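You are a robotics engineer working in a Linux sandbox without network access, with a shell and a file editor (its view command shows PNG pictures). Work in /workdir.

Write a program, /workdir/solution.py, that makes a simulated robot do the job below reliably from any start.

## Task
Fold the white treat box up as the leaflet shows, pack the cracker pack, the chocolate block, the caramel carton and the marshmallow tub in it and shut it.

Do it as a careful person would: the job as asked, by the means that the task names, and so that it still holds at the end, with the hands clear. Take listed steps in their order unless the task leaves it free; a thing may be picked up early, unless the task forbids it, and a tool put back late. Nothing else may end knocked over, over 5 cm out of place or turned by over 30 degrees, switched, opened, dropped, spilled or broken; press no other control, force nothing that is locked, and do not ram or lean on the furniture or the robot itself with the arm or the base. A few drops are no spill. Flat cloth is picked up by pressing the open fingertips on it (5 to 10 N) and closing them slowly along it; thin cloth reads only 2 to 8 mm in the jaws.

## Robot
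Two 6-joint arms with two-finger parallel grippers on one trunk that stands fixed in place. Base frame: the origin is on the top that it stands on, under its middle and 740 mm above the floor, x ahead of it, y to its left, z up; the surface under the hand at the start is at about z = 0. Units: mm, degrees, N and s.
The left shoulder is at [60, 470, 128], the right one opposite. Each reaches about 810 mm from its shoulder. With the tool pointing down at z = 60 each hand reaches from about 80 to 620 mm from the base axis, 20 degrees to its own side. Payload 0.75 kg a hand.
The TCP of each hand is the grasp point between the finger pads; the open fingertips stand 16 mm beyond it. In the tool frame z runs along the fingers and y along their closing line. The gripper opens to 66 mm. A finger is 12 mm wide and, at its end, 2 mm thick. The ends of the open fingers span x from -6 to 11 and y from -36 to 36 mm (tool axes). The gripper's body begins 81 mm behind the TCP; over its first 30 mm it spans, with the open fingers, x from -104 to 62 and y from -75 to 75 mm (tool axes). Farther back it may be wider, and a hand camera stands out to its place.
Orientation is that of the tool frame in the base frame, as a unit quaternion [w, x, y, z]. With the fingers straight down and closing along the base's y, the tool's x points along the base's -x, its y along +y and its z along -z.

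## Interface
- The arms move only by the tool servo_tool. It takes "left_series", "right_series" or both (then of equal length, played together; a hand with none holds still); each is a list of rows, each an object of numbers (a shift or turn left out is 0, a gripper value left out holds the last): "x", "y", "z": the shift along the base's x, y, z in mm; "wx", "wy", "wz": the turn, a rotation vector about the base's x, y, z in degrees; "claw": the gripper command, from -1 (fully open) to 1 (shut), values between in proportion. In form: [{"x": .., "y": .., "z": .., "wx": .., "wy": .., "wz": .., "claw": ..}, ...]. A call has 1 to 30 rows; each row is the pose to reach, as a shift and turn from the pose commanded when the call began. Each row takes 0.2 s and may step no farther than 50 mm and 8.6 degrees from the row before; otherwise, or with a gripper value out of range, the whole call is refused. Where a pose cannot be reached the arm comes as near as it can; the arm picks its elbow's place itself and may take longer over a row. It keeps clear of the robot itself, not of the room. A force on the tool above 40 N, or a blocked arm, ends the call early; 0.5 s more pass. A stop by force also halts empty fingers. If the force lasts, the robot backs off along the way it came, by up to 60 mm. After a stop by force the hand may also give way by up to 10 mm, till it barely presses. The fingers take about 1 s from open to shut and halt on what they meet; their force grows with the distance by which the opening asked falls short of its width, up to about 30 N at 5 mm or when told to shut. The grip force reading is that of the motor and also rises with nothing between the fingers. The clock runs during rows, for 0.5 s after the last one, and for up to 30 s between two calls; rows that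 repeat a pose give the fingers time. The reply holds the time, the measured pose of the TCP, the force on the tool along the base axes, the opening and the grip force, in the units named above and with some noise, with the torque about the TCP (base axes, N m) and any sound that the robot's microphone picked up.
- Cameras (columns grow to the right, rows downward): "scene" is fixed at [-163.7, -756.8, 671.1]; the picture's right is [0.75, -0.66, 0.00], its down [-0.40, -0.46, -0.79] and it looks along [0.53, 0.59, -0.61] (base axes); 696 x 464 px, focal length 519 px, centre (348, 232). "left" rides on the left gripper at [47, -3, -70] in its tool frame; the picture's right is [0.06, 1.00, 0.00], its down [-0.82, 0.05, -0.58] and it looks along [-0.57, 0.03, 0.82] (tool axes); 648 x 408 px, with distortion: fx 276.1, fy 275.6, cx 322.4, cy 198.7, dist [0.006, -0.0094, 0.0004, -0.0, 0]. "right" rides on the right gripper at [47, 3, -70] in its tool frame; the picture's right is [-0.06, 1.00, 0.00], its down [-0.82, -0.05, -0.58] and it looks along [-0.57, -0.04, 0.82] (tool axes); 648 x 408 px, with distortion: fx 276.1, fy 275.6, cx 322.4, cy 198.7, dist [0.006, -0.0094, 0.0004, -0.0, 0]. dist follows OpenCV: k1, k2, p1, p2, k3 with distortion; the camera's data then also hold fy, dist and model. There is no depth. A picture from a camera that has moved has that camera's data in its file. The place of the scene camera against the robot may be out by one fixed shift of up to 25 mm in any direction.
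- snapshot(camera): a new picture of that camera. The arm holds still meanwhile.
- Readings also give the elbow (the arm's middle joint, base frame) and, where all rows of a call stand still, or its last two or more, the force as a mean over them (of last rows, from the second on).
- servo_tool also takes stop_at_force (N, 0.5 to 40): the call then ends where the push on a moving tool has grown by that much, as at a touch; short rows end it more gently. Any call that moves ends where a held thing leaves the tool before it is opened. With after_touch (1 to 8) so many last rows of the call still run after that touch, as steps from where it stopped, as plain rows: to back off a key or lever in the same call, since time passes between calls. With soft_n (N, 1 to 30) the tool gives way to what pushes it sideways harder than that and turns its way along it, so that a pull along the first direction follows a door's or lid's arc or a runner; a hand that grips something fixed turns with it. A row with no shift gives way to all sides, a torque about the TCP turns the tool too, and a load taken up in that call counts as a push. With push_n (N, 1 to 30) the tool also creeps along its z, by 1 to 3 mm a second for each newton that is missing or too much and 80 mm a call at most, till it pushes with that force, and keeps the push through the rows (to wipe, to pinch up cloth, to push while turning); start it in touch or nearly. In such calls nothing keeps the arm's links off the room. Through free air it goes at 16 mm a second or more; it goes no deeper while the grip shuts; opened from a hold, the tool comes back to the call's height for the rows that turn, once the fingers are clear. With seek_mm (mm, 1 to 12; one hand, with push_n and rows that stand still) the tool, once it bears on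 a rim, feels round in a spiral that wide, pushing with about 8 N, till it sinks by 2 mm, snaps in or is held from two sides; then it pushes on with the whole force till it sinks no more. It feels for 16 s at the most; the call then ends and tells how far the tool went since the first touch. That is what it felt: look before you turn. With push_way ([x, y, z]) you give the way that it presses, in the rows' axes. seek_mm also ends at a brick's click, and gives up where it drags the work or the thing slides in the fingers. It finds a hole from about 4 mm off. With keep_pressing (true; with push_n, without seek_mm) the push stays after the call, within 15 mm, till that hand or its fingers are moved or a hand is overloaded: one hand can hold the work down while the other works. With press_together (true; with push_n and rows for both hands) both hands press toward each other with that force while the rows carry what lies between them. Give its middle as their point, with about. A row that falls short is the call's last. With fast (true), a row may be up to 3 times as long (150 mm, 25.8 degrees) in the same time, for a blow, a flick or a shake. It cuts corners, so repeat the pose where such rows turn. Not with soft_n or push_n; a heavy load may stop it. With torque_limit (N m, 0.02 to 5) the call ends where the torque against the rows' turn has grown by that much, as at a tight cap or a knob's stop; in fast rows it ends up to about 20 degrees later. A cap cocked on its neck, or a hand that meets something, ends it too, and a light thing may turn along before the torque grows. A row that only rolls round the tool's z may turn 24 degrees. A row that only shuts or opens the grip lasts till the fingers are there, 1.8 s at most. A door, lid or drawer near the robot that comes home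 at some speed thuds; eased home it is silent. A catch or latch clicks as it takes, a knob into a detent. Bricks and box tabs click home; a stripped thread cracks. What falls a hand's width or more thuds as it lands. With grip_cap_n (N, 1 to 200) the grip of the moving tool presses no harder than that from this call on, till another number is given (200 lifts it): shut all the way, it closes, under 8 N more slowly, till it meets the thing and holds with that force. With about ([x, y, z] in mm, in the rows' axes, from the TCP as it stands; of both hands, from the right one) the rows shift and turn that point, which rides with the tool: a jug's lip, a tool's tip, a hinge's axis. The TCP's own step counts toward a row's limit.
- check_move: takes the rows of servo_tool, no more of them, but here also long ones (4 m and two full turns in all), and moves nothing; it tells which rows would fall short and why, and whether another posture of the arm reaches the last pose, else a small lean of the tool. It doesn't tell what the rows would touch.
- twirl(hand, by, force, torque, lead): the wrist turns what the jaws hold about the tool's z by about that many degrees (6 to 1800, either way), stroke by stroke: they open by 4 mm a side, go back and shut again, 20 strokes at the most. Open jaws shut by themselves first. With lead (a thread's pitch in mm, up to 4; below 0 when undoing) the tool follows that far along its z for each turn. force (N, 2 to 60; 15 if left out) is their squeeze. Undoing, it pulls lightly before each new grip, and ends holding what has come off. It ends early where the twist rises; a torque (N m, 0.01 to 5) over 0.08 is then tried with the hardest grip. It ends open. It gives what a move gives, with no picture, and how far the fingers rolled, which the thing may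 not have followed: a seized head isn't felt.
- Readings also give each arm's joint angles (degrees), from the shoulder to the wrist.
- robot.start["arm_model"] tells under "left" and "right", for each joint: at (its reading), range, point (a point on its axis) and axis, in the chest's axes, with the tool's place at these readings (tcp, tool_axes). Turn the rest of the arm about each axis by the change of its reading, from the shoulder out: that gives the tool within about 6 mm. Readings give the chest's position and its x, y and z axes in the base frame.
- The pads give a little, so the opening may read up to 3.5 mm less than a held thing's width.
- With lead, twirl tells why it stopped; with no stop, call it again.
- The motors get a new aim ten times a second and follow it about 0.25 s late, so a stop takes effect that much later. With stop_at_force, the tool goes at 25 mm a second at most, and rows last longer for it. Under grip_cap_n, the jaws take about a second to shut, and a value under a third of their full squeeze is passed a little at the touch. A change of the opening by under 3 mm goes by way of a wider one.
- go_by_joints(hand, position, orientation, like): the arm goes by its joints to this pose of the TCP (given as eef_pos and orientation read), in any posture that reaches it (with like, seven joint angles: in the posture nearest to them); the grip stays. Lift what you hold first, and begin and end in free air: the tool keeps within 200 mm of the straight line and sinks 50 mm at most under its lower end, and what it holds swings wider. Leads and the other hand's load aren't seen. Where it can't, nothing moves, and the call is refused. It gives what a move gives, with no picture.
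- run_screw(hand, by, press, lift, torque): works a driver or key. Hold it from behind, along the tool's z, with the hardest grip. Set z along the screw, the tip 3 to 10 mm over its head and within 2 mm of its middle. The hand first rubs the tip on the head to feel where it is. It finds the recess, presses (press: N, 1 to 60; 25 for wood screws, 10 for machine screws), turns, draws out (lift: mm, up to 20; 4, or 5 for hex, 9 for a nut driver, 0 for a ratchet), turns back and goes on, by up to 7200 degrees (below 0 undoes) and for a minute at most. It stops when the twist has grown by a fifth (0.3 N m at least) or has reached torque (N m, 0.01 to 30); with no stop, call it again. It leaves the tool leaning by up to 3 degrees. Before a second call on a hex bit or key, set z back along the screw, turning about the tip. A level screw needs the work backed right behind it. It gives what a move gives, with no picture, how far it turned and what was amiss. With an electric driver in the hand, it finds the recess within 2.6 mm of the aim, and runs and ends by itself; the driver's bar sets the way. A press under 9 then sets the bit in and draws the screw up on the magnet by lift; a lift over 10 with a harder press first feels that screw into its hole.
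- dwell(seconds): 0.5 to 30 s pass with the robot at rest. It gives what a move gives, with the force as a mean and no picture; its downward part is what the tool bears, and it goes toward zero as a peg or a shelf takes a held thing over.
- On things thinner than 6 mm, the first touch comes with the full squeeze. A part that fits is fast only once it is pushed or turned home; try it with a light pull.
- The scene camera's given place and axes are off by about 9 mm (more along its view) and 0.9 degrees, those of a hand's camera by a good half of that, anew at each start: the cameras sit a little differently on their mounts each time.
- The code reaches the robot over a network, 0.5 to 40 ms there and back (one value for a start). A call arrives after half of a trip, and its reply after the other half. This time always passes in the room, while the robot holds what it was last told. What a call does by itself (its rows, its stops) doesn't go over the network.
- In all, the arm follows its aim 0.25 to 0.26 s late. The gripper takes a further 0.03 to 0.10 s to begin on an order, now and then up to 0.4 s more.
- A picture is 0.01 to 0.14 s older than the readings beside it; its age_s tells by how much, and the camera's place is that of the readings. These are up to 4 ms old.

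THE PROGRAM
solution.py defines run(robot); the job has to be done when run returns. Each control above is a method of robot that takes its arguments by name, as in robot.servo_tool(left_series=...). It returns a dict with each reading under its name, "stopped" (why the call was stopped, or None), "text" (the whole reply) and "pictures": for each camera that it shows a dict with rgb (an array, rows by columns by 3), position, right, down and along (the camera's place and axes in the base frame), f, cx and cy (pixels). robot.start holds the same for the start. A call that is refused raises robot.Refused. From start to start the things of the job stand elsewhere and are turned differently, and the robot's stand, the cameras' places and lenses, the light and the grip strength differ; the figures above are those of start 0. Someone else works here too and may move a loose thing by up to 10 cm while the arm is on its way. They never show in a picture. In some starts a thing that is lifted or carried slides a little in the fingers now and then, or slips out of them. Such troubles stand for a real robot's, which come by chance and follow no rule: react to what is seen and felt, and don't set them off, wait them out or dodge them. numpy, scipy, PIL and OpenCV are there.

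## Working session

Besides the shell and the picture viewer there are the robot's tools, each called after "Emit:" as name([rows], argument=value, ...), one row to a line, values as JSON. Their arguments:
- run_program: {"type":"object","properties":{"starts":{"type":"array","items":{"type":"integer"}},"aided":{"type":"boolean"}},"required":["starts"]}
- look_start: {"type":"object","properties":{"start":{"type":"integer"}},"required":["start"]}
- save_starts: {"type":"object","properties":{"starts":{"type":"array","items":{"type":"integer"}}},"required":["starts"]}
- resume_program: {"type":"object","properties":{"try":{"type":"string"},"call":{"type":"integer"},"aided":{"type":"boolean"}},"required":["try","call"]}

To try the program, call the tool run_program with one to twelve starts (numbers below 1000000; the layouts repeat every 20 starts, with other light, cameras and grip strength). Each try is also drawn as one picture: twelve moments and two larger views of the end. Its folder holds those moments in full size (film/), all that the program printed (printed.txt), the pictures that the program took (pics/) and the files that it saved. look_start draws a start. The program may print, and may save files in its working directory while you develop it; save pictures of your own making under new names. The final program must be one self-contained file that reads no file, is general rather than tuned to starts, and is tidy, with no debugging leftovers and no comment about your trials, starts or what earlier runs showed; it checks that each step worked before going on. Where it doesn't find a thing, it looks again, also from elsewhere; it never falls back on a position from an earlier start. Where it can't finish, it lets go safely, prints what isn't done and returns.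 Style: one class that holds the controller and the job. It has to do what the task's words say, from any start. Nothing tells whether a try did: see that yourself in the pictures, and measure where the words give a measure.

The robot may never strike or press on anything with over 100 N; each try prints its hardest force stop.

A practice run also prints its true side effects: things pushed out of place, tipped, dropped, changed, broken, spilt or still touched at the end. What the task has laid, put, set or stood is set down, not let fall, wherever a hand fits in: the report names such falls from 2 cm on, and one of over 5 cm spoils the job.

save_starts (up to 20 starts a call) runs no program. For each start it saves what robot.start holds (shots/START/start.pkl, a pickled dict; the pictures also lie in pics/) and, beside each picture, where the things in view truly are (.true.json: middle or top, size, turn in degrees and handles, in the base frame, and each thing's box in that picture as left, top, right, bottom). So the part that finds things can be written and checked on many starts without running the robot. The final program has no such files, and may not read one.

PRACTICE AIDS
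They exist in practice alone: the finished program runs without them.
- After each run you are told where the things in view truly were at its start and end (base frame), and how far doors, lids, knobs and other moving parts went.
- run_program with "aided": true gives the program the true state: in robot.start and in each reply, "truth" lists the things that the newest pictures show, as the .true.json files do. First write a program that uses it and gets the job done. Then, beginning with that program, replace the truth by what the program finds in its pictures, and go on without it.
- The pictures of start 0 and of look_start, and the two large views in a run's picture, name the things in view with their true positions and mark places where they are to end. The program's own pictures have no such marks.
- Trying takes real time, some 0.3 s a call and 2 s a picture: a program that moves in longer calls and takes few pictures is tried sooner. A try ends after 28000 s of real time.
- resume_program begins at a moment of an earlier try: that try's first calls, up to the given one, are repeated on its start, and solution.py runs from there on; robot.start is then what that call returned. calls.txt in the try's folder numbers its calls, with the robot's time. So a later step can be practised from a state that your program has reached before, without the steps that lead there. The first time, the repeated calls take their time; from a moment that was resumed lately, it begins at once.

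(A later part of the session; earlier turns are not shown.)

```bash
cd /workdir; cat runs/078_start415/out.txt | cut -c1-300; python src/sum.py 078 200
```

```text
56 cal True [9, 9] box [ 231.4 -231.7   -1.2] shift [-0.4 -0.5  0. ] res 0.36
0 #ffc survey
56 #ft survey survey survey !145 the caramel carton is not to be seen survey survey survey !235 the caramel carton is not to be seen survey survey survey !312 the caramel carton is not to be seen
312 FAILED
400 87 #sta l(cr7,15) !97 the cracker pack is no longer under the hand l(cr55,1) l(ch56,1) l(ca64,0) ; 397 #rns | slide | |RS11 | |RS65 |RS76 |RS82 RS~71/82 | ; 517 #tffei | slide | !547 force | |LFE12 |LS80 LFE93 ; 737 #rfwoe | |FW90 WT72 IW106 WT~91/72 IW~91/106 ; 822 #cfw | slide | |LW6 | | slide | |LW76 |LW95 ; 1114 #pt | l(cr64,1) | l(ch53,1) | l(ca35,1) | l(ma73,1) | ; 1310 DONE t=2519
401 87 #sta l(cr60,1) l(ch48,1) l(ma71,1) ; 338 #rns | slide | |RS11 |RS26 !400 force | |RS71 slide | |RS79 |RS85 ; 476 #tffei | LFE~-2/-26 slide | LFE~-2/-26 |LS84 LFE92 ; 594 #tfbei | LBE~-2/-27 slide | LBE~1/-27 |RFE88 LBE92 ; 639 #ciw | |IW2 | | ; 690 #rfwoe | slide | |RFE90 FW90 WT74 IW105 IW~84/105 ; 1086 #pt | l(cr62,1) | l(ch50,1) | l(ca43,0) | l(ma64,1) | ; 1275 DONE t=2457
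402 86 #sta l(cr8,27) !95 the cracker pack is no longer under the hand l(ch45,2) l(ca52,1) l(ma63,1) ; 395 #rns | slide | |RS12 |RS32 |RS68 |RS80 |RS85 RS~71/85 | ; 561 #tnfei | RFE~-3/-11 slide | RFE~-3/-11 |RS82 RFE93 ; 715 #rfwoe | !743 force | WT~100/75 ; 1057 #pt | l(cr63,1) | l(ch41,1) | l(ca38,2) | l(ma51,1) | ; 1206 #sl | |BW90 LID65 share0.41 | share0.46 |BW88 LID94 FL86 ; 1253 DONE t=2414
403 88 #sta l(cr63,1) l(ch64,1) l(ca41,2) l(ma72,1) ; 551 #tffei | LFE~-2/-27 slide | LFE~-2/-27 |LS83 LFE93 ; 669 #tfbei | LBE~-1/-27 slide | LBE~1/-27 |LS83 RFE88 LBE92 ; 933 #cnw | slide | !964 force | |RW62 |RW92 ; 1132 #pt | l(cr67,1) | l(ch59,2) | l(ca46,2) | l(ma72,1) | ; 1319 DONE t=2526
405 87 #sta l(cr70,1) l(ca9,38) !122 the caramel carton is no longer under the hand l(ca54,2) ; 172 #sctm | slide | slide | slide | ; 266 #rfs | slide | |LS13 |LS27 |LS68 |LS80 |LS85 LS~72/85 |LS87 LS~72/87 |LS88 LS~73/88 |LS89 LS~73/89 slide | LS~74/89 | LS~73/90 |LS91 ; 470 #rns | slide | |RS13 |RS28 |RS68 |RS77 |RS82 RS~71/82 slide | |RS85 RS~72/85 | RS~72/87 |RS87 RS~73/87 | RS~73/88 | RS~72/88 | RS~73/88 |RS89 ; 706 #tffei | LFE~-3/-33 slide | LFE~-3/-33 |LS86 LFE90 ; 752 #tnfei | RFE~-8/-16 slide | RFE~-3/-16 |RS84 RFE92 ; 824 #tfbei | LBE~-12/-33 slide | LBE~-5/-33 !856 force | LBE~-6/-12 |LS86 LBE93 ; 993 #cfw | slide | |LW17 !1044 force |LW43 |LW74 |LW95 ; 1086 #cnw | slide | | |RW3 |RW22 |RW64 |RW93 ; 1278 #pt | l(cr78,1) | l(ch58,1) | l(ca52,0) | l(ma50,1) | ; 1472 DONE t=2688
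407 87 #sta l(ch32,39) !101 the chocolate block is no longer under the hand l(ca50,1) l(ma79,1) ; 235 #rfs | slide | |LS3 !281 force | |LS32 |LS71 slide | |LS80 |LS84 ; 373 #rns | slide | |RS7 |RS25 |RS67 |RS79 |RS84 RS~72/84 | ; 693 #rfwoe | |RS88 LFE90 FW90 WT73 IW106 WT~108/73 IW~91/106 ; 887 #cnw | slide | RW~-5/1 | |RW4 RW~11/4 |RW34 |RW70 |RW92 ; 1080 #pt | l(cr66,0) | l(ch66,0) | l(ca49,1) | l(ma74,1) | ; 1268 DONE t=2381
409 87 #sta l(cr63,0) l(ch11,43) !121 the chocolate block is no longer under the hand l(ch65,0) l(ca60,1) l(ma60,1) ; 685 #rfwoe | |LS88 RS88 FW90 WT74 IW105 IW~84/105 ; 761 #cnbe | RBE~95/90 ; 1040 #pt | l(cr47,0) | l(ch59,2) | l(ca53,1) | l(ma61,1) | ; 1227 DONE t=2319
412 87 #sta l(cr63,0) l(ch49,2) ; 219 #rfs | slide | |LS8 |LS28 |LS46 slide | |LS70 |LS80 |LS83 |LS86 ; 375 #rns | slide | | |RS11 |RS28 |RS68 |RS80 !484 force |RS84 ; 493 #tffei | LFE~-3/-16 slide | |LS83 LFE93 ; 693 #rfwoe | |WT73 IW106 WT~107/73 ; 781 #cfw | slide | !813 force | |LW20 |LW31 slide | |LW78 |LW94 ; 1088 #pt | l(cr52,0) | l(ch51,1) | l(ca52,2) | l(ma64,1) | ; 1279 DONE t=2402
413 93 #sta l(cr75,1) l(ca40,2) l(ma76,1) ; 207 #sctm | slide | slide | slide | ; 402 #rns | slide | | |RS11 |RS32 |RS69 RS~63/69 |RS73 RS~67/73 |RS81 RS~71/81 |RS83 RS~73/83 | ; 550 #tffei | LFE~-4/-11 slide | |LS81 LFE90 ; 750 #rfwoe | !778 force | WT~104/73 IW~91/106 ; 840 #cfw | slide | |LW5 !888 force | slide | |LW60 ERR[-1 -7  0] LW~53/60 share0.52 |LW96 LW~132/96 share0.48 ; 951 #cnw | slide | |RW17 |RW62 RW~55/62 |RW96 ; 1084 #rbw | slide | |BW27 RW89 BW~22/27 ; 1137 #pt | l(cr62,1) | l(ch47,1) | l(ca34,6) | l(ma73,1) | ; 1330 DONE t=2454
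415 56 #ft survey survey survey !145 the caramel carton is not to be seen survey survey survey !235 the caramel carton is not to be seen survey survey survey !312 the caramel carton is not to be seen ; 312 FAILED
417 88 #sta l(cr62,1) l(ch47,1) l(ca57,1) l(ma69,1) ; 278 #rfs | slide | |LS13 |LS29 |LS48 |LS70 |LS80 slide | |LS83 |LS85 ; 538 #tffei | slide | !568 force | |LS82 LFE93 ; 754 #rfwoe | |LS89 RS89 RFE90 FW90 WT76 IW103 WT~117/76 ; 1128 #pt | l(cr57,1) | l(ch56,1) | l(ca37,1) | l(ma64,1) | ; 1318 DONE t=2503
418 87 #sta l(cr71,1) l(ca53,1) l(ma66,1) ; 236 #rfs | slide | | |LS12 |LS26 slide | |LS42 slide | |LS70 |LS81 |LS85 ; 524 #tffei | LFE~-3/-13 slide | |LS82 LFE92 ; 570 #tnfei | RFE~-2/-16 slide | RFE~-3/-16 |RS82 RFE92 ; 802 #cnbe | RBE~95/91 ; 809 #cfw | !823 force | slide | !860 force | |LW25 |LW37 slide | |LW74 |LW96 ; 1133 #pt | l(cr66,2) | l(ch54,2) | l(ca51,1) | l(ma66,0) | ; 1324 DONE t=2464
```

View /workdir/runs/078_start415/film.png

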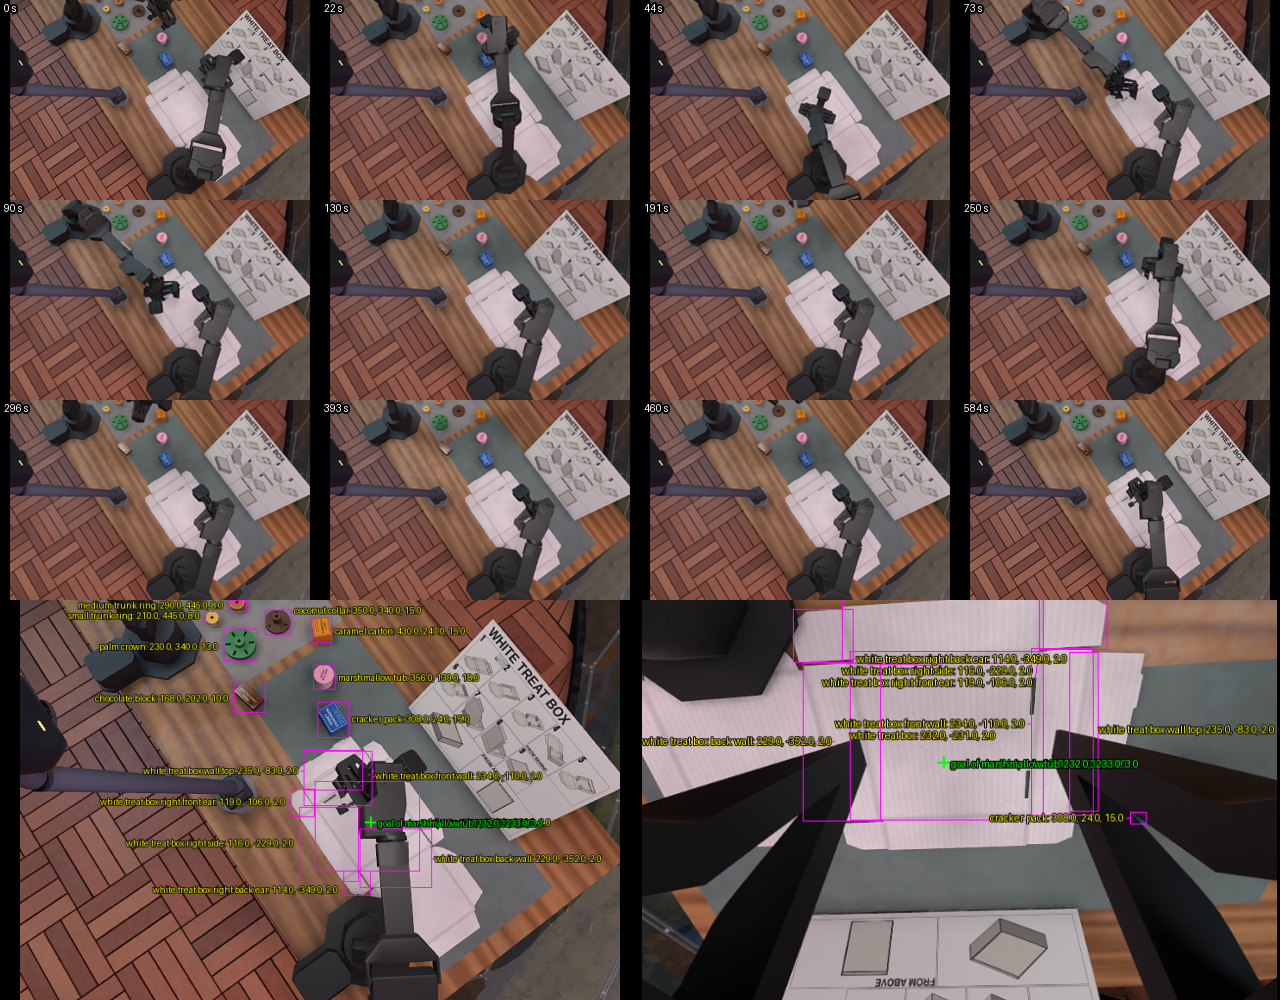

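```bash
cd /workdir/src; cat evt.py mktreat.py vt.py; python - <<'E'
from load import *
J,V,L=load('/workdir/runs/078_start415',lambda n:56<=n<=125)
name='caramel carton'; print(J.white)
ims=[]
for v in V:
    if v.hand!='left': continue
    a=J.match_treat(v,name,v.place,330); b=J.match_treat(v,name,vec(430,247,0),10)
    print(v.n,v.place.round(),'%.2f'%a[0],a[1].round(),'true %.2f'%b[0],b[1].round())
    if v.n in(82,84,86,88): ims.append(v.lens['rgb'])
if len(ims)<2: ims=[v.lens['rgb'] for v in V if v.n in (79,81,83,85)]
mont(ims,2)
E
```

```text
from load import *
from multiprocessing import Pool
J=TreatBoxJob.__new__(TreatBoxJob); cv2.setNumThreads(1)
def false(u,name,pose):
    f=u.free.copy(); px=J.project(u,vec(*pose[:2],25)); r=norm(J.project(u,vec(pose[0]+55,pose[1],25))-px); u=SimpleNamespace(**vars(u)); u.free=cv2.circle(f,px.astype(int),int(r),0,-1); return J.match_treat(u,name,pose,200)[0]
def one(f):
    R=[]
    for d,n,name,pose,u,white in pickle.load(open(f,'rb')):
        if np.size(white[u.hand])<3: continue
        J.white=white; u.colour=u.colour.astype('f4'); u.free=u.free.astype('f4')
        s,p=J.match_treat(u,name,pose,130); s2,p2=J.match_treat(u,name,p,6,1.); e=p2-pose; e[2]=0 if name==TUB else wrap(e[2],180); R.append((d,n,name[:5],s,s2,e,false(u,name,pose)))
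    return R
R=sum(Pool(2).map(one,sorted(glob.glob(f'/workdir/data/treat_{sys.argv[1]}*'))),[])
for k in 'marsh crack caram choco'.split():
    r=[x for x in R if x[2]==k]; E=np.array([x[5] for x in r]); print(k,len(r),'score',np.percentile([100*x[3] for x in r],(1,5,50)),'false',np.percentile([100*x[6] for x in r],(50,95,100)),'pos',np.percentile(norm(E[:,:2]),(50,95)),'yaw',np.percentile(abs(E[:,2]),(50,95)))
print(*['%s:%d %s %.2f %s;'%(*x[:4],x[5].round().astype(int)) for x in R if norm(x[5][:2])>11 or abs(x[5][2])>6][:25])
# close views of treats with truth -> /workdir/data/treat_*.pkl
from load import *
for d in sorted(sum((glob.glob(f'/workdir/runs/{a}*') for a in sys.argv[1:]),[])):
    L=pickle.load(open(d+'/log.pkl','rb')); want={}
    for l in L:
        if l['tag']=='snap' and 'scene' not in l['pictures']:
            (h,p),=l['pictures'].items()
            for t in l.get('truth',[]):
                if t['name'] in TREATS and norm(vec(*t['centre'][:2])-p['position'][:2])<100 and p['position'][2]<225: want.setdefault(l['n'],[]).append(t)
    J,V,L=load(d,lambda n:n in want); out=[]
    for v in V:
        j=job(v.log); j.aim_view(v)
        for t in want[v.n]:
            u=SimpleNamespace(hand=v.hand,q=v.q,lens={k:x for k,x in v.lens.items() if k!='rgb'},colour=v.colour.round().astype('u1'),free=v.free.astype('u1'),place=v.place,axes=v.axes)
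            pose=vec(*t['centre'][:2],t['yaw']); px=J.project(u,vec(*pose[:2],25))
            if 60<px[0]<590 and 30<px[1]<330 and J.pick(v.free,px[None])[0]>.5: out.append((d[-3:],v.n,t['name'],pose,u,j.white))
    pickle.dump(out,open(f'/workdir/data/treat_{os.path.basename(d)}.tp','wb')); print(d[-3:],len(out),end='; ')
from load import *
J=TreatBoxJob.__new__(TreatBoxJob); ims=[]
for a in sys.argv[1:]:
    d0,n0,k=a.split(':')
    for d,n,name,pose,u,white in pickle.load(open(sorted(glob.glob(f'/workdir/data/treat_*{d0}.tp'))[-1],'rb')):
        if n>=int(n0) and name.startswith(k):
            J.white=white; u.colour=u.colour.astype('f4'); u.free=u.free.astype('f4'); ims.append(J.plan(u,pose,60,TREATS[name].size[2],.6)[1][::-1]*190); break
mont(ims,6)
{'left': array([172.4, 158.8, 167. ], dtype=float32), 'right': array([212.4, 191.4, 194.2], dtype=float32)}
56 [212. -27. 179.] 0.12 [ 308. -303.   96.] true 0.00 [430. 247.   0.]
59 [202. 360. 313.] 0.26 [362. 122.  32.] true 0.00 [430. 247.   0.]
61 [131. 250. 311.] 0.33 [429. 244. 240.] true 0.32 [430. 245. 240.]
63 [188.  61. 313.] 0.30 [304.  31.  80.] true 0.00 [430. 247.   0.]
65 [319.  91. 312.] 0.24 [359. 127.  32.] true 0.00 [430. 247.   0.]
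67 [338. 308. 312.] 0.51 [430. 246. 240.] true 0.52 [430. 247. 240.]
69 [288. 201. 311.] 0.26 [360. 125.  32.] true 0.11 [426. 257.  64.]
71 [180. 198. 313.] 0.51 [430. 246. 240.] true 0.50 [430. 245. 240.]
73 [307.  73. 209.] 0.27 [305.  17.  88.] true 0.00 [430. 247.   0.]
75 [307.  70. 184.] 0.24 [305.  18.  88.] true 0.00 [430. 247.   0.]
77 [157. 244. 206.] 0.29 [305.  18.  88.] true 0.01 [408. 231. 136.]
79 [156. 245. 180.] 0.28 [304.  19.  88.] true 0.00 [430. 247.   0.]
81 [456. 298. 199.] 0.29 [432. 248. 240.] true 0.28 [432. 249. 240.]
83 [457. 297. 174.] 0.31 [433. 249. 240.] true 0.32 [432. 249. 240.]
85 [478. 336. 189.] 0.32 [432. 248. 240.] true 0.31 [432. 247. 240.]
87 [443. 275. 192.] 0.28 [431. 245. 240.] true 0.29 [432. 247. 240.]
89 [469. 317. 169.] 0.25 [357. 121.  32.] true 0.25 [432. 247. 240.]
91 [456. 295. 172.] 0.34 [432. 249. 240.] true 0.34 [432. 249. 240.]
93 [202. 360. 312.] 0.26 [362. 120.  32.] true 0.00 [430. 247.   0.]
95 [131. 252. 310.] 0.32 [429. 246. 240.] true 0.33 [428. 245. 240.]
97 [187.  62. 314.] 0.31 [305.  32.  80.] true 0.00 [430. 247.   0.]
99 [318.  93. 317.] 0.24 [358. 127.  32.] true 0.00 [430. 247.   0.]
101 [338. 307. 311.] 0.56 [430. 247. 240.] true 0.56 [430. 247. 240.]
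103 [287. 200. 312.] 0.25 [361. 124.  40.] true 0.12 [426. 259.  72.]
105 [180. 199. 313.] 0.51 [428. 245. 240.] true 0.51 [428. 245. 240.]
107 [457. 298. 198.] 0.29 [433. 248. 240.] true 0.30 [432. 249. 240.]
109 [457. 298. 175.] 0.30 [433. 250. 240.] true 0.30 [432. 249. 240.]
111 [479. 337. 190.] 0.34 [431. 247. 240.] true 0.35 [432. 247. 240.]
113 [446. 277. 192.] 0.31 [432. 247. 240.] true 0.32 [432. 247. 240.]
115 [470. 320. 170.] 0.27 [432. 246. 240.] true 0.27 [432. 247. 240.]
117 [457. 297. 174.] 0.31 [433. 249. 240.] true 0.31 [432. 249. 240.]
```

View /workdir/tmp/a.png

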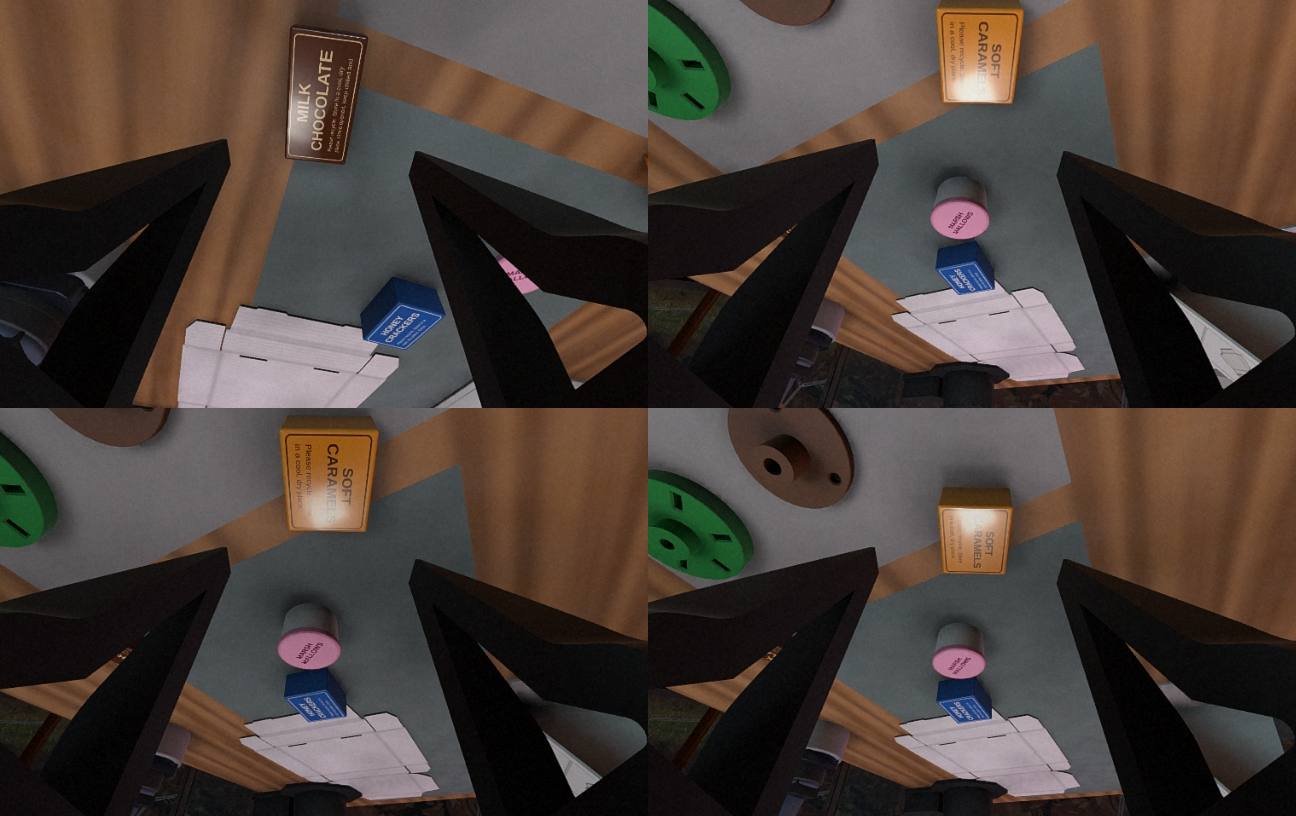

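```bash
cd /workdir/src; nproc; free -g | head -2; df -h /workdir | tail -1; ls ../data | sed 's/_start.*//' | sort | uniq -c; cat evg.py ev.py mkdata.py; (time python mktreat.py 078 076_start361 076_start364 077) 2>&1 | tail -5
```

```text
2
               total        used        free      shared  buff/cache   available
Mem:               3           0           2           0           0           3
/dev/vda        252G   16G   66G  19% /
      4 053
      2 054
      1 055
      1 056
      1 057
      1 058
      8 059
     12 065
      6 066
      1 070
     12 071
     12 073
      8 treat_059
     12 treat_065
# evg.py TRY : glance false positives on close views
from load import *
from multiprocessing import Pool
cv2.setNumThreads(1)
def one(d):
    L=pickle.load(open(d+'/log.pkl','rb')); want={}
    for l in L:
        if 'left_eef_pos' in l: E=l['left_eef_pos']
        if l['tag']=='snap' and 'left' in l['pictures'] and l['n']>60:
            p=l['pictures']['left']
            ts=[t for t in l.get('truth',[]) if t['name'] in TREATS]
            if any(norm(vec(*t['centre'][:2])-E[:2])<40 for t in ts) and E[2]<135: want[l['n']]=ts
    J,V,L=load(d,lambda n:n in want); R=[]
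    for v in V:
        j=job(v.log); j.aim_view(v); th={t['name']:t for t in want[v.n]}
        for name in TREATS:
            s,p=j.match_treat(v,name,j.goal[LEFT][0],70)
            e=norm(p[:2]-th[name]['centre'][:2]) if name in th and p is not None else 999
            R.append((d[-3:],v.n,name[:4],round(float(s),2),round(e)))
    return R
R=sum(Pool(2).map(one,sorted(sum((glob.glob(f'../runs/{a}*') for a in sys.argv[1:]),[]))),[])
print(len(R)); print(sorted([r for r in R if r[4]>15],key=lambda r:-r[3])[:15]); g=[r[3] for r in R if r[4]<=15]; print(len(g),100*np.percentile(g,(1,5,10,25,50))); print([r for r in R if r[0]=='354' and r[2]=='cara' and r[1] in (146,165,184,203,222)])
# ev.py PATTERN [thresh]
from cases import *
from multiprocessing import Pool
def one(c):
    J,V=setup(c); t=time.time(); P=tuple('wall top' if n=='inner wall' else n for n in c['panels']); ok=J.fit_box(V,P,0); return J.box,J.angles,J.refine(V,J.box,J.angles)[2]*ok,time.time()-t
if __name__=='__main__':
    C=[c for c in cases(sys.argv[1]) if c['tbox'] is not None and (len(sys.argv)<3 or eval(sys.argv[2]))]; R=Pool(2).map(one,C); E=[]
    G={}
    for c,(b,a,sh,t) in zip(C,R):
        e=wrap(b-c['tbox']); P=list(c['panels']); T=c['tang']
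        da=[a[n]-T[n]+(a['inner wall']-T['inner wall'])*(n=='wall top')+(a['wall top']-T['wall top'])*(n=='inner wall')+(a['back wall']-T['back wall'])*(n=='lid') for n in P]
        G.setdefault(tuple(n.replace('far ','').replace('near ','') for n in P) or (c['st']['k'] or 0)//8,[]).append([*e,sh,t,*da])
        if norm(e)>5 or sh<.5 or da and max(map(abs,da))>(4 if len(P)<2 else 9): print(c['d'][:3]+c['d'][9:],c['n'],e.round(1),'%.2f'%sh,' '.join('%s %.0f/%.0f'%(SN[n],a[n],T[n]) for n in P))
    for k,g in G.items(): g=np.array(g); print(k,len(g),'mean',np.delete(g,3,1).mean(0),'sd',np.delete(g,[3,4],1).std(0),'share %.2f %.2f'%(g[:,3].min(),g[:,3].mean()))
# mkdata.py dirs... -> /workdir/data/<dir>.pkl : list of fit cases
from load import *
os.makedirs('/workdir/data',exist_ok=True)
for d in sys.argv[1:]:
    L=pickle.load(open(d+'/log.pkl','rb'))
    files=sorted(glob.glob(d+'/pics/*.png'),key=lambda f:int(os.path.basename(f).split('_')[0])); snaps=[l for l in L if l['tag']=='snap']; files=files[len(files)-len(snaps):]; k=0; S=[]; C=[]
    for l in L:
        if 'left_eef_pos' in l: rd={a:b for a,b in l.items() if a.startswith(('left_','right_'))}
        if l['tag']=='snap':
            (h,p),=l['pictures'].items(); f=files[k]; k+=1
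            if h!='scene': S.append((h,p,os.path.abspath(f),rd))
        if 'fit' in l and 'state' in l:
            st=pickle.loads(l['state'])[0]
            C.append(dict(n=l['n'],snaps=S[-l['fit'][0]:],panels=l['fit'][1],box=l['fit'][2],angles=l['fit'][3],tbox=None if l['tbox'] is None else l['tbox']+st['shift'],tang=l['tang'],st={a:st.get(a) for a in('offsets','mount','white','k','attempt','box','angles')},d=os.path.basename(d)))
    pickle.dump(C,open('/workdir/data/'+os.path.basename(d)+'.pkl','wb')); print(d,len(C),end='; ')
361 44; 364 53; 366 26; 400 89; 401 93; 402 93; 403 92; 405 84; 407 99; 409 98; 412 82; 413 93; 415 48; 417 97; 418 90; 
real	1m26.234s
user	0m46.408s
sys	0m4.187s
```

```bash
cd /workdir/src; cat > evc.py <<'E'
from load import *
from multiprocessing import Pool
J=TreatBoxJob.__new__(TreatBoxJob); cv2.setNumThreads(1)
PAT={}
def pats(name,yaw,cell):
    if (name,yaw) not in PAT: PAT[name,yaw]=J.patterns(name,yaw,cell)
    return PAT[name,yaw]
def maps(view,name,centre,radius,cell=2.):
    treat=TREATS[name]; grid,colour,free=J.plan(view,centre,radius+50,treat.size[2],cell)
    blur=lambda image,width: cv2.GaussianBlur(image,(0,0),width/cell)
    red=colour[...,0]+.1
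    paper=cv2.morphologyEx(red,cv2.MORPH_OPEN if treat.ink>0 else cv2.MORPH_CLOSE,cv2.getStructuringElement(cv2.MORPH_ELLIPSE,(int(11/cell)|1,)*2))
    in_shadow=min(.8,view.place[2]/300)
    ink=blur(abs(np.log(red/paper))*free*((paper>in_shadow)|(treat.ink>0)),1.2)
    window=pats(name,0,cell)[0].shape
    spread=np.sqrt(abs(cv2.blur(ink**2,window)-cv2.blur(ink,window)**2)+.025**2)
    edges=J.edge_field(np.log(colour+.15),.03*cell)*free[...,None]
    B=np.zeros(ink.shape); P=B.copy(); S=B.copy()
    for yaw in np.arange(0,360,4*cell):
        label,outline=pats(name,yaw,cell)
        p=(np.pad(cv2.matchTemplate(ink,label,cv2.TM_CCOEFF)/(label.size*label.std()),len(label)//2)/spread).clip(0)
        s=np.pad(cv2.matchTemplate(edges,outline,cv2.TM_CCORR)/norm(outline).sum(),len(outline)//2).clip(0)
        m=p*s>B; B[m]=(p*s)[m]; P[m]=p[m]; S[m]=s[m]
    peak=(B==cv2.dilate(B,np.ones((7,7))))&(B>.03); c=blur(colour,7); c2=blur(colour,12); fr=blur(free,7)
    off=np.log((c+.25)/(vec(*treat.colour)+.25)); like=blur(free/(1+off.var(2)/.004+off.mean(2)**2/.09),7)
    d=norm(grid[...,:2]-centre[:2]); out=[]
    for i,j in zip(*np.nonzero(peak)): out.append(dict(d=d[i,j],p=P[i,j],s=S[i,j],like=like[i,j],patch=colour[i-10:i+11,j-10:j+11].astype('f2'),free=free[i-10:i+11,j-10:j+11].astype('f2')))
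    return out
def one(f):
    R=[]
    for d,n,name,pose,u,white in pickle.load(open(f,'rb')):
        if np.size(white[u.hand])<3: continue
        J.white=white; u.colour=u.colour.astype('f4'); u.free=u.free.astype('f4')
        R.append((d,n,name,u.place[2],maps(u,name,pose,170)))
    return R
R=sum(Pool(2).map(one,sorted(glob.glob('/workdir/data/treat_07*')+glob.glob('/workdir/data/treat_065*')),1),[]); pickle.dump(R,open('/workdir/tmp/peaks.pkl','wb')); print(len(R))
E
time python evc.py
```

```text
1626
real	4m58.808s
user	8m37.981s
sys	0m5.498s
```

```bash
cd /workdir/src; cat > evc2.py <<'E'
from load import *
R=pickle.load(open('/workdir/tmp/peaks.pkl','rb'))
G=cv2.getGaussianKernel(21,5); G=G@G.T
def old(name,k): return np.sqrt(k['p']*k['s'])*(.55+.45*k['like'])
def mk(base,wid,floor,mix):
    def f(name,k):
        if k['patch'].shape!=(21,21,3): return 0
        c=(k['patch'].astype('f4')*G[...,None]).sum((0,1)); t=vec(*TREATS[name].colour)
        a=c-c.mean(); b=t-t.mean(); b/=norm(b)
        along=a@b; across=norm(a-along*b)
        hue=max(along,0)**2/(along**2+(across/wid)**2+floor**2)*(k['free']*G).sum()
        return np.sqrt(k['p']*k['s'])*(base+(1-base)*(mix*hue+(1-mix)*k['like']))
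    return f
def rep(tag,f):
    o=tag
    for name in TREATS:
        T=[];F=[]
        for d,n,nm,z,K in R:
            if nm!=name: continue
            T.append(max([f(name,k) for k in K if k['d']<14],default=0)); F.append(max([f(name,k) for k in K if k['d']>60],default=0))
        T,F=100*np.array(T),100*np.array(F); o+=' | %s T%s F%s x%d'%(name[:4],np.percentile(T,(2,5,10,50)).astype(int),np.percentile(F,(50,99,100)).astype(int),(F>T).sum())
    print(o,[int(100*max([f(nm,k) for k in K if k['d']<14],default=0)) for d,n,nm,z,K in R if d=='415' and nm[:4]=='cara'][:6])
if __name__=='__main__':
    rep('old',old)
    for a in [(.3,.4,.04,1),(.3,.4,.04,.7),(.2,.4,.03,.8),(.3,.25,.03,.7),(.2,.6,.03,.8)]: rep(str(a),mk(*a))
E
time python evc2.py
```

```text
old | crac T[36 40 45 63] F[16 31 32] x1 | choc T[33 38 42 59] F[19 32 33] x2 | cara T[27 30 33 52] F[23 29 31] x6 | mars T[48 53 60 74] F[19 31 32] x0 [27, 31, 25, 33, 30, 30]
(0.3, 0.4, 0.04, 1) | crac T[45 50 55 72] F[ 9 16 17] x0 | choc T[35 41 45 61] F[19 36 41] x4 | cara T[41 45 49 63] F[20 38 42] x0 | mars T[44 52 59 75] F[10 18 19] x0 [45, 49, 41, 49, 49, 47]
(0.3, 0.4, 0.04, 0.7) | crac T[40 44 49 67] F[ 9 17 17] x0 | choc T[33 38 43 59] F[18 29 33] x2 | cara T[35 38 41 57] F[16 31 34] x0 | mars T[45 51 58 74] F[10 18 18] x0 [36, 41, 33, 42, 40, 39]
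(0.2, 0.4, 0.03, 0.8) | crac T[41 46 51 69] F[ 6 11 11] x0 | choc T[32 39 44 59] F[19 30 34] x2 | cara T[36 40 43 59] F[17 32 36] x0 | mars T[43 51 58 74] F[ 7 13 17] x0 [38, 43, 35, 44, 42, 41]
(0.3, 0.25, 0.03, 0.7) | crac T[41 45 50 68] F[ 9 17 17] x0 | choc T[30 35 42 58] F[18 27 30] x2 | cara T[34 38 41 57] F[16 29 33] x0 | mars T[42 48 57 73] F[10 17 18] x0 [36, 41, 33, 42, 40, 39]
(0.2, 0.6, 0.03, 0.8) | crac T[41 46 51 69] F[ 6 11 11] x0 | choc T[34 41 45 61] F[19 33 36] x2 | cara T[36 40 43 59] F[18 35 36] x0 | mars T[45 53 60 75] F[ 8 15 18] x0 [38, 43, 36, 44, 42, 41]
real	0m4.836s
user	0m4.423s
sys	0m0.186s
```

```bash
cd /workdir/src; python - <<'E'
from ed import *
sub('d_treats.py','''        likeness = blur(free / (1 + off.var(2) / .004 + off.mean(2) ** 2 / .09), 7)
''','''        same_colour = blur(free / (1 + off.var(2) / .004 + off.mean(2) ** 2 / .09), 7)
        tint, hue = (c - np.mean(c, -1, keepdims=True) for c in (blur(colour, 9), treat.colour))
        pure = (tint @ hue / norm(hue)).clip(0) ** 2
        same_hue = blur(free, 9) * pure / (16 * norm(tint) ** 2 - 15 * pure + .03 ** 2)
''')
sub('d_treats.py','(.55 + .45 * likeness)','(.3 + .2 * same_colour + .5 * same_hue)')
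sub('d_treats.py','''"""Best match of a treat's print and colour near a place: its score and pose."""''','''"""Best match of a treat's print, outline and colour near a place: its score and pose.
        The hue counts for more than the colour itself, since glare leaves it as it is."""''')
sub('d_treats.py','((0, 110), (0, 85), (45, 110), (-25, 100), (25, 85), (0, 85)):','(0, 110), (0, 85), (45, 110), (90, 115), (-25, 100), (25, 85), (0, 85):')
between('d_treats.py','''            tip = tip + height * UP
''','''            self.stand_by(OTHER[hand])''','''            tip, shifted = tip + height * UP, tip + height * UP + aside * tool[:, 0] * (1, 1, 0)
            if (self.reachable(hand, shifted, tool, 5)
                    and self.room(shifted, tool) > min(20, self.room(tip, tool) - 10)):
                tip = shifted
''')
sub('d_treats.py','agrees = score > .3 and','agrees = score > .28 and')
E
python - <<'E'
from load import *
for d,r in (('078_start415',(56,92)),('078_start403',(56,90))):
    J,V,L=load('/workdir/runs/'+d,lambda n:r[0]<n<=r[1]); th={}
    for l in L[:90]:
        for t in l.get('truth',[]): th[t['name']]=t
    for name in TREATS:
        print(name[:5],' '.join('%.0f%s'%(100*s,'' if norm(p[:2]-th[name]['centre'][:2])<15 else 'x') for s,p in (J.match_treat(v,name,v.place,330) for v in V)))
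E
python mkdata.py ../runs/078_start* > /dev/null; cat cases.py ov.py; time python ev.py 078 "len(c['panels'])==1 and 'side' in c['panels'][0] and c['tang'][c['panels'][0]]>60" | tail -40
```

```text
crack 64 14x 53 26 61 21x 14x 52 61 69 69 72 72 70 73 71 73
choco 45 47 15x 18x 58 27x 53 13x 14x 42 36 22x 21x 24x 20x 22x 22x
caram 31x 35 17x 13x 59 18x 61 23x 22x 26x 26x 39 40 44 26 32 43
marsh 83 12x 27 69 82 85 83 14x 12x 13x 14x 82 80 82 80 83 83
crack 36x 71 63 20x 16x 74 25x 75 73 14x 12x 68 68 77 79 78
choco 71 27x 75 74 75 73 39 63 64 63 55 23x 21x 72 58 62
caram 23x 63 37 62 46 23x 25x 35 27 23x 25x 50 51 27x 26x 30
marsh 73 69 82 16x 14x 15x 77 77 80 18 44 13x 13x 65 71 81
from load import *
exec(open('/workdir/src/dbg.py').read().split('def truebox')[0])
def cases(pat): return sum([pickle.load(open(f,'rb')) for f in sorted(glob.glob(f'/workdir/data/{pat}*.pkl'))],[])
def setup(c):
    J=TreatBoxJob.__new__(TreatBoxJob); vars(J).update(c['st']); J.rim,J.card_map=RIM; V=[]
    for h,p,f,rd in c['snaps']:
        J.reading=rd; V.append(J.view(h,dict(p,rgb=cv2.imread(f)[...,::-1])))
    J.box=c['box'].copy(); J.angles=dict(c['angles']); return J,V
def draw(J,v,box,ang):
    im=np.array(v.lens['rgb']).copy(); e=J.card_edges(v,box,ang); m,a,s=J.edge_pixels(e,box,ang); fr=J.pick(v.free,m)>.5
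    for p,l in zip(m[fr],e.line[fr]): cv2.circle(im,tuple(np.rint(p*4).astype(int)),5,(255,255,0) if l else (255,0,0),-1,cv2.LINE_AA,2)
    return im
# ov.py 058:572 ...  overlay of the fit (suffix t: truth)
from cases import *
ims=[]
for a in sys.argv[1:]:
    p,n=a.split(':'); c=[c for c in cases(p) if c['n']==int(n.rstrip('t'))][0]; J,V=setup(c)
    if n[-1]=='t': J.box,J.angles=c['tbox'],dict(c['tang'],floor=0)
    else: J.fit_box(V,tuple('wall top' if n=='inner wall' else n for n in c['panels']),0)
    im=[draw(J,v,J.box,J.angles) for v in V]; ims+=im+[im[0]*0]*(3-len(im))
mont(ims,3,.7)
078400 501 [-0.8  0.6 -0.3] 0.65 RS 71/82
078402 499 [0.1 0.4 0. ] 0.66 RS 71/85
078405 371 [ 0.4  0.1 -0.1] 0.59 LS 72/85
078405 387 [-0.  -0.6 -0.2] 0.61 LS 72/87
078405 403 [ 0.1 -0.8  0.1] 0.61 LS 73/88
078405 419 [ 0.  -0.6  0. ] 0.61 LS 73/89
078405 438 [ 0.6  0.3 -0.1] 0.64 LS 74/89
078405 454 [-0.4  0.2 -0.2] 0.65 LS 73/90
078405 575 [ 0.1 -0.4  0.2] 0.66 RS 71/82
078405 610 [ 0.3 -0.2  0.4] 0.65 RS 72/85
078405 626 [-0.2 -0.1  0.3] 0.67 RS 72/87
078405 642 [-0.2 -0.4  0.2] 0.66 RS 73/87
078405 658 [-0.5 -0.1  0. ] 0.68 RS 73/88
078405 674 [0. 0. 0.] 0.68 RS 72/88
078405 690 [-0.1 -0.2  0.1] 0.66 RS 73/88
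078407 477 [-0.6  0.4 -0. ] 0.72 RS 72/84
078413 487 [0.2 0.8 0.1] 0.75 RS 63/69
078413 502 [0.6 1.  0.1] 0.76 RS 67/73
078413 518 [0.3 1.  0.1] 0.69 RS 71/81
078413 534 [-0.1 -0.  -0. ] 0.70 RS 73/83
('side',) 93 mean [-0.1  0.2 -0.1  1.5 -3.1] sd [0.4 0.6 0.2 5.4] share 0.58 0.77
real	1m16.365s
user	2m20.963s
sys	0m1.151s
```

```bash
cd /workdir/src; python - <<'E'
from cases import *
ims=[]
for p,n in (('078_start405',403),('078_start402',499)):
    c=[c for c in cases(p) if c['n']==n][0]; J,V=setup(c); J.fit_box(V,c['panels'],0); P=c['panels'][0]
    print(p,[ (a,[int(J.agreement([v],J.box,{**J.angles,P:a})) for v in V]) for a in range(66,97,3)])
    for v in V:
        cen=J.project(v,placed(J.box,(*PANELS[P][1],20))).astype(int); x0=np.clip(cen[0]-100,0,448)
        im=draw(J,v,J.box,J.angles); im2=draw(J,v,J.box,{**J.angles,P:c['tang'][P]})
        ims+=[im[:,x0:x0+200],im2[:,x0:x0+200]]
mont(ims,6,1.3)
E
```

```text
078_start405 [(66, [31, 6, 7]), (69, [30, 6, 7]), (72, [31, 23, 4]), (75, [31, 28, 3]), (78, [32, 19, 3]), (81, [31, -1, 0]), (84, [36, 2, 1]), (87, [37, 9, 7]), (90, [35, 3, 4]), (93, [21, -4, 4]), (96, [24, -3, -2])]
078_start402 [(66, [9, 44, 21]), (69, [24, 44, 19]), (72, [24, 45, 19]), (75, [21, 46, 20]), (78, [4, 47, 20]), (81, [10, 54, 19]), (84, [9, 55, 21]), (87, [0, 46, 23]), (90, [1, 35, 5]), (93, [1, 36, 2]), (96, [-3, 37, 2])]
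```

View /workdir/tmp/a.png

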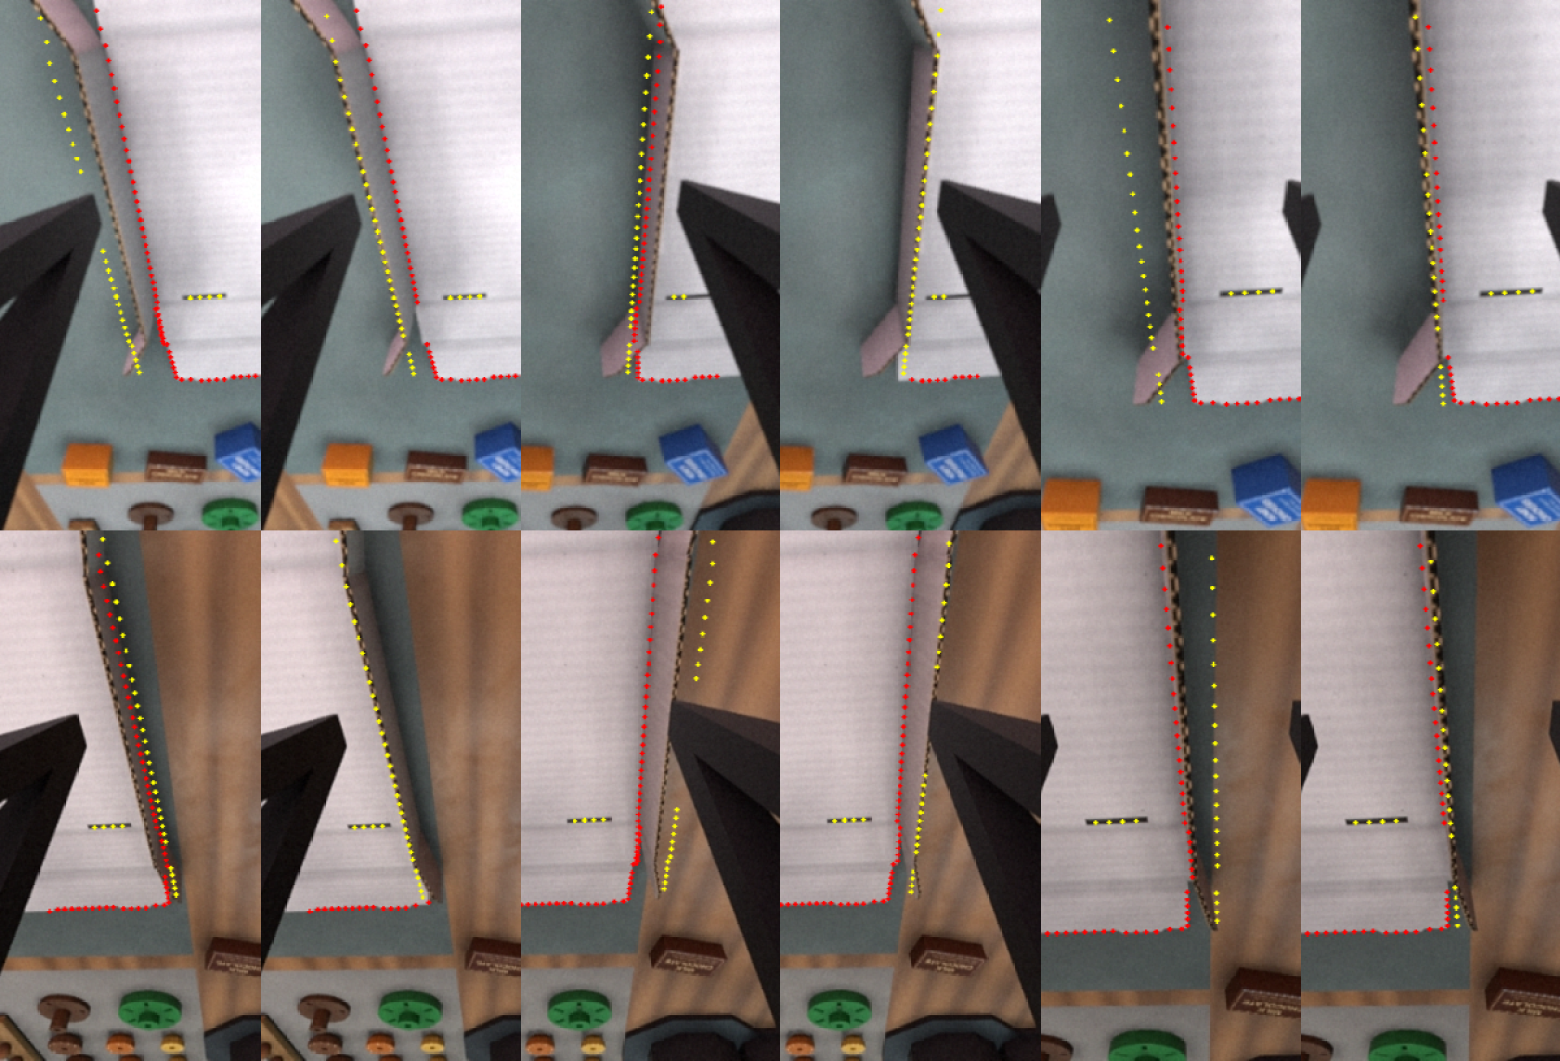

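```bash
cd /workdir/src; python - <<'E'
from cases import *
ims=[]
for p,n in (('078_start405',403),('078_start413',518)):
    c=[c for c in cases(p) if c['n']==n][0]; J,V=setup(c); P=c['panels'][0]
    for v in V:
        cen=J.project(v,placed(J.box,(*PANELS[P][1],20))).astype(int); x0=np.clip(cen[0]-100,0,448)
        f=np.sqrt(cv2.cornerMinEigenVal(v.colour[...,0].copy(),5).clip(0))
        e=J.card_edges(v,c['tbox'],dict(c['tang'],floor=0)); m,a,s=J.edge_pixels(e,c['tbox'],dict(c['tang'],floor=0)); k=e.line&(J.pick(v.free,m)>.5)&(e.panel>0)
        print(np.percentile(f,(50,90,99)),np.percentile(J.pick(f,m[k]),(10,50,90)),np.median(J.pick(v.grey,m[k])))
        ims+=[np.dstack([f*12]*3)[:,x0:x0+200]]
mont(ims,6,1)
E
```

```text
[ 1.4  2.5 10.9] [ 6.1 10.9 15.3] 105.98663
[ 1.4  2.4 12.6] [ 7.1  9.6 13.7] 106.270035
[ 1.4  2.3 11.5] [ 7.6 14.8 18. ] 81.646484
[ 0.8  2.5 12.8] [ 6.6 13.6 18.6] 97.77874
[ 0.9  2.3 11.7] [ 7.5 11.9 15.1] 93.62733
[ 0.8  1.9 11.3] [10.  15.6 23.8] 72.37402
```

View /workdir/tmp/a.png

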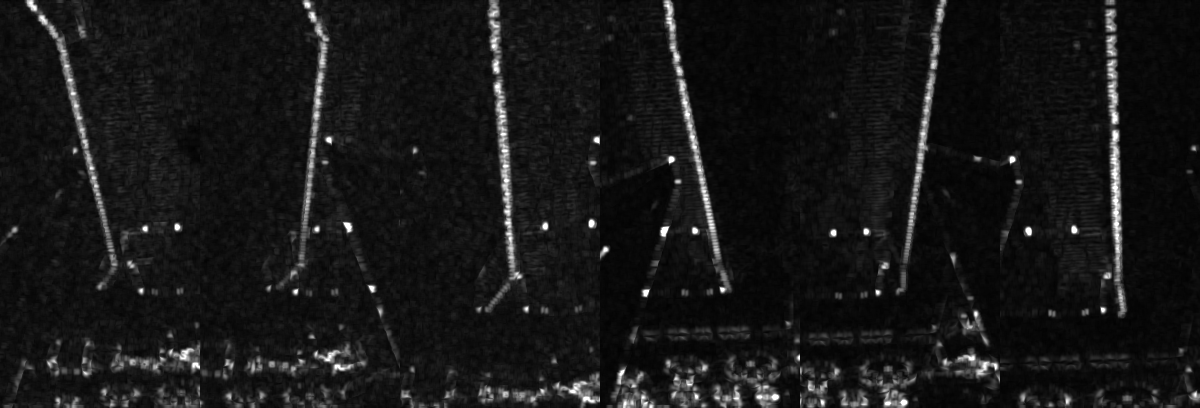

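```bash
cd /workdir/src; cp c_see.py /workdir/tmp/c_see_before.py; python - <<'E'
from ed import *
sub('c_see.py','''        view = SimpleNamespace(hand=hand, q=self.joints(hand), lens=picture, colour=colour,
                               grey=colour.min(2) + 15)''','''        grain = np.sqrt(abs(cv2.cornerMinEigenVal(colour[..., 0].copy(), 5)))
        view = SimpleNamespace(hand=hand, q=self.joints(hand), lens=picture, colour=colour,
                               grey=colour.min(2) + 15, flutes=(grain - np.median(grain) - 2).clip(0, 12))''')
sub('c_see.py','''        contrast = np.where(edges.line, np.minimum(inner, outer) - centre, inner - outer)''','''        fluted = 8 * self.pick(edges.view.flutes, middle) * (edges.panel > 0)
        contrast = np.where(edges.line, np.minimum(inner, outer) - centre + fluted, inner - outer)''')
sub('c_see.py','''dark lines of slots and of cut edges."""''','''dark lines of slots and of cut edges, which show the card's flutes."""''')
E
time python ev.py 078 "len(c['panels'])==1 and 'side' in c['panels'][0]" | tail -30
```

```text
('side',) 198 mean [-0.1  0.2 -0.1  1.4 -0.5] sd [0.4 0.7 0.2 0.6] share 0.68 0.93
real	2m34.331s
user	4m59.733s
sys	0m2.168s
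```

```bash
cd /workdir/src; time python ev.py 078 "not(len(c['panels'])==1 and 'side' in c['panels'][0])" > /workdir/tmp/ev_new.txt; grep -v 'E -\?[0-9]*/-' /workdir/tmp/ev_new.txt | tail -70
```

```text
Still running in the background as job /tmp/bash_jobs.1000/2b3b9e9e7782 (pid 15159).
```

```bash
cat /tmp/bash_jobs.1000/2b3b9e9e7782/stdout; grep -c 'E -\?[0-9]*/-' /workdir/tmp/ev_new.txt; grep 'E -\?[0-9]*/-' /workdir/tmp/ev_new.txt | awk '{print $NF}' | tr '\n' ' '
```

```text
078401 1033 [ 1.1 -0.8  0.2] 0.50 FL 62/61
078402 755 [-1.8 -0.6  0.1] 0.64 FW 89/90 WT 102/75
078402 1227 [1.5 0.8 0.1] 0.46 
078403 777 [-0.6  0.6  0. ] 0.63 FW 89/90 WT 112/79
078407 733 [-0.7 -0.7 -0. ] 0.51 FW 89/90 WT 109/73
078407 894 [-2.2  0.5 -0.1] 0.79 RW -5/1
078407 913 [-2.7 -1.2 -0.1] 0.69 RW -5/1
078407 940 [-1.1 -3.3 -0.4] 0.71 RW 11/4
078409 768 [ 0.2 -3.8 -0.3] 0.86 RBE 95/90
078409 991 [ 0.2  0.4 -0.4] 0.48 FL 57/58
078409 1006 [0.3 0.5 0. ] 0.48 FL 63/63
078412 733 [-2.  -0.9  0. ] 0.76 FW 89/90 WT 106/73
078413 790 [-0.7 -1.2  0.3] 0.47 FW 89/90 WT 104/73
078413 933 [-1.4 -7.3  0.2] 0.49 LW 59/60
078413 951 [-0.6 -4.1 -0.3] 0.48 LW 132/96
078413 1084 [-0.4 -0.4 -0.3] 0.48 FL 60/57
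078417 794 [-1.7  0.9 -0.2] 0.78 FW 89/90 WT 116/76
078417 1299 [4.7 1.8 0.1] 0.56 
078418 809 [ 0.3 -3.1 -0.4] 0.89 RBE 95/91
0 31 mean [-0.1  0.  -0.   0.8] sd [0.7 0.7 0.1] share 0.96 1.01
('front ear',) 69 mean [-0.   0.3 -0.   2.1  2.4] sd [0.4 0.4 0.2 7.4] share 0.68 0.84
('back ear',) 78 mean [ 0.1 -0.7 -0.1  2.1  2.6] sd [0.4 0.9 0.1 6.9] share 0.53 0.68
('wall top',) 30 mean [-0.2  0.2 -0.   1.3 -0.9] sd [0.7 0.4 0.2 0.9] share 0.59 0.70
('front wall', 'wall top') 23 mean [-1.  -0.2 -0.1 12.8  0.1  4. ] sd [ 1.   0.6  0.2  1.  10.4] share 0.47 0.67
1 11 mean [-0.   1.  -0.   1.2] sd [0.4 1.1 0.2] share 0.76 0.82
('wing',) 140 mean [ 0.2 -1.1 -0.2  1.9  0.1] sd [1.1 1.2 0.2 3.3] share 0.48 0.75
('flap',) 40 mean [-0.   0.1 -0.   1.7 -0.5] sd [1.1 0.8 0.2 1.2] share 0.48 0.81
('back wall',) 31 mean [ 0.  -0.3 -0.   1.7 -1.1] sd [1.8 0.5 0.2 1.1] share 0.60 0.80
2 67 mean [0.3 0.1 0.  1.4] sd [2.  0.6 0.2] share 0.46 0.74
('back wall', 'lid') 22 mean [-0.1  0.2 -0.  13.6 -1.3  0.6] sd [2.3 1.3 0.2 2.7 1.7] share 0.62 0.77
13
-2/-26 -2/-26 -1/-27 1/-27 -2/-27 -2/-27 -1/-27 0/-27 -3/-33 -3/-33 -12/-33 -5/-33 -20/-12 
```

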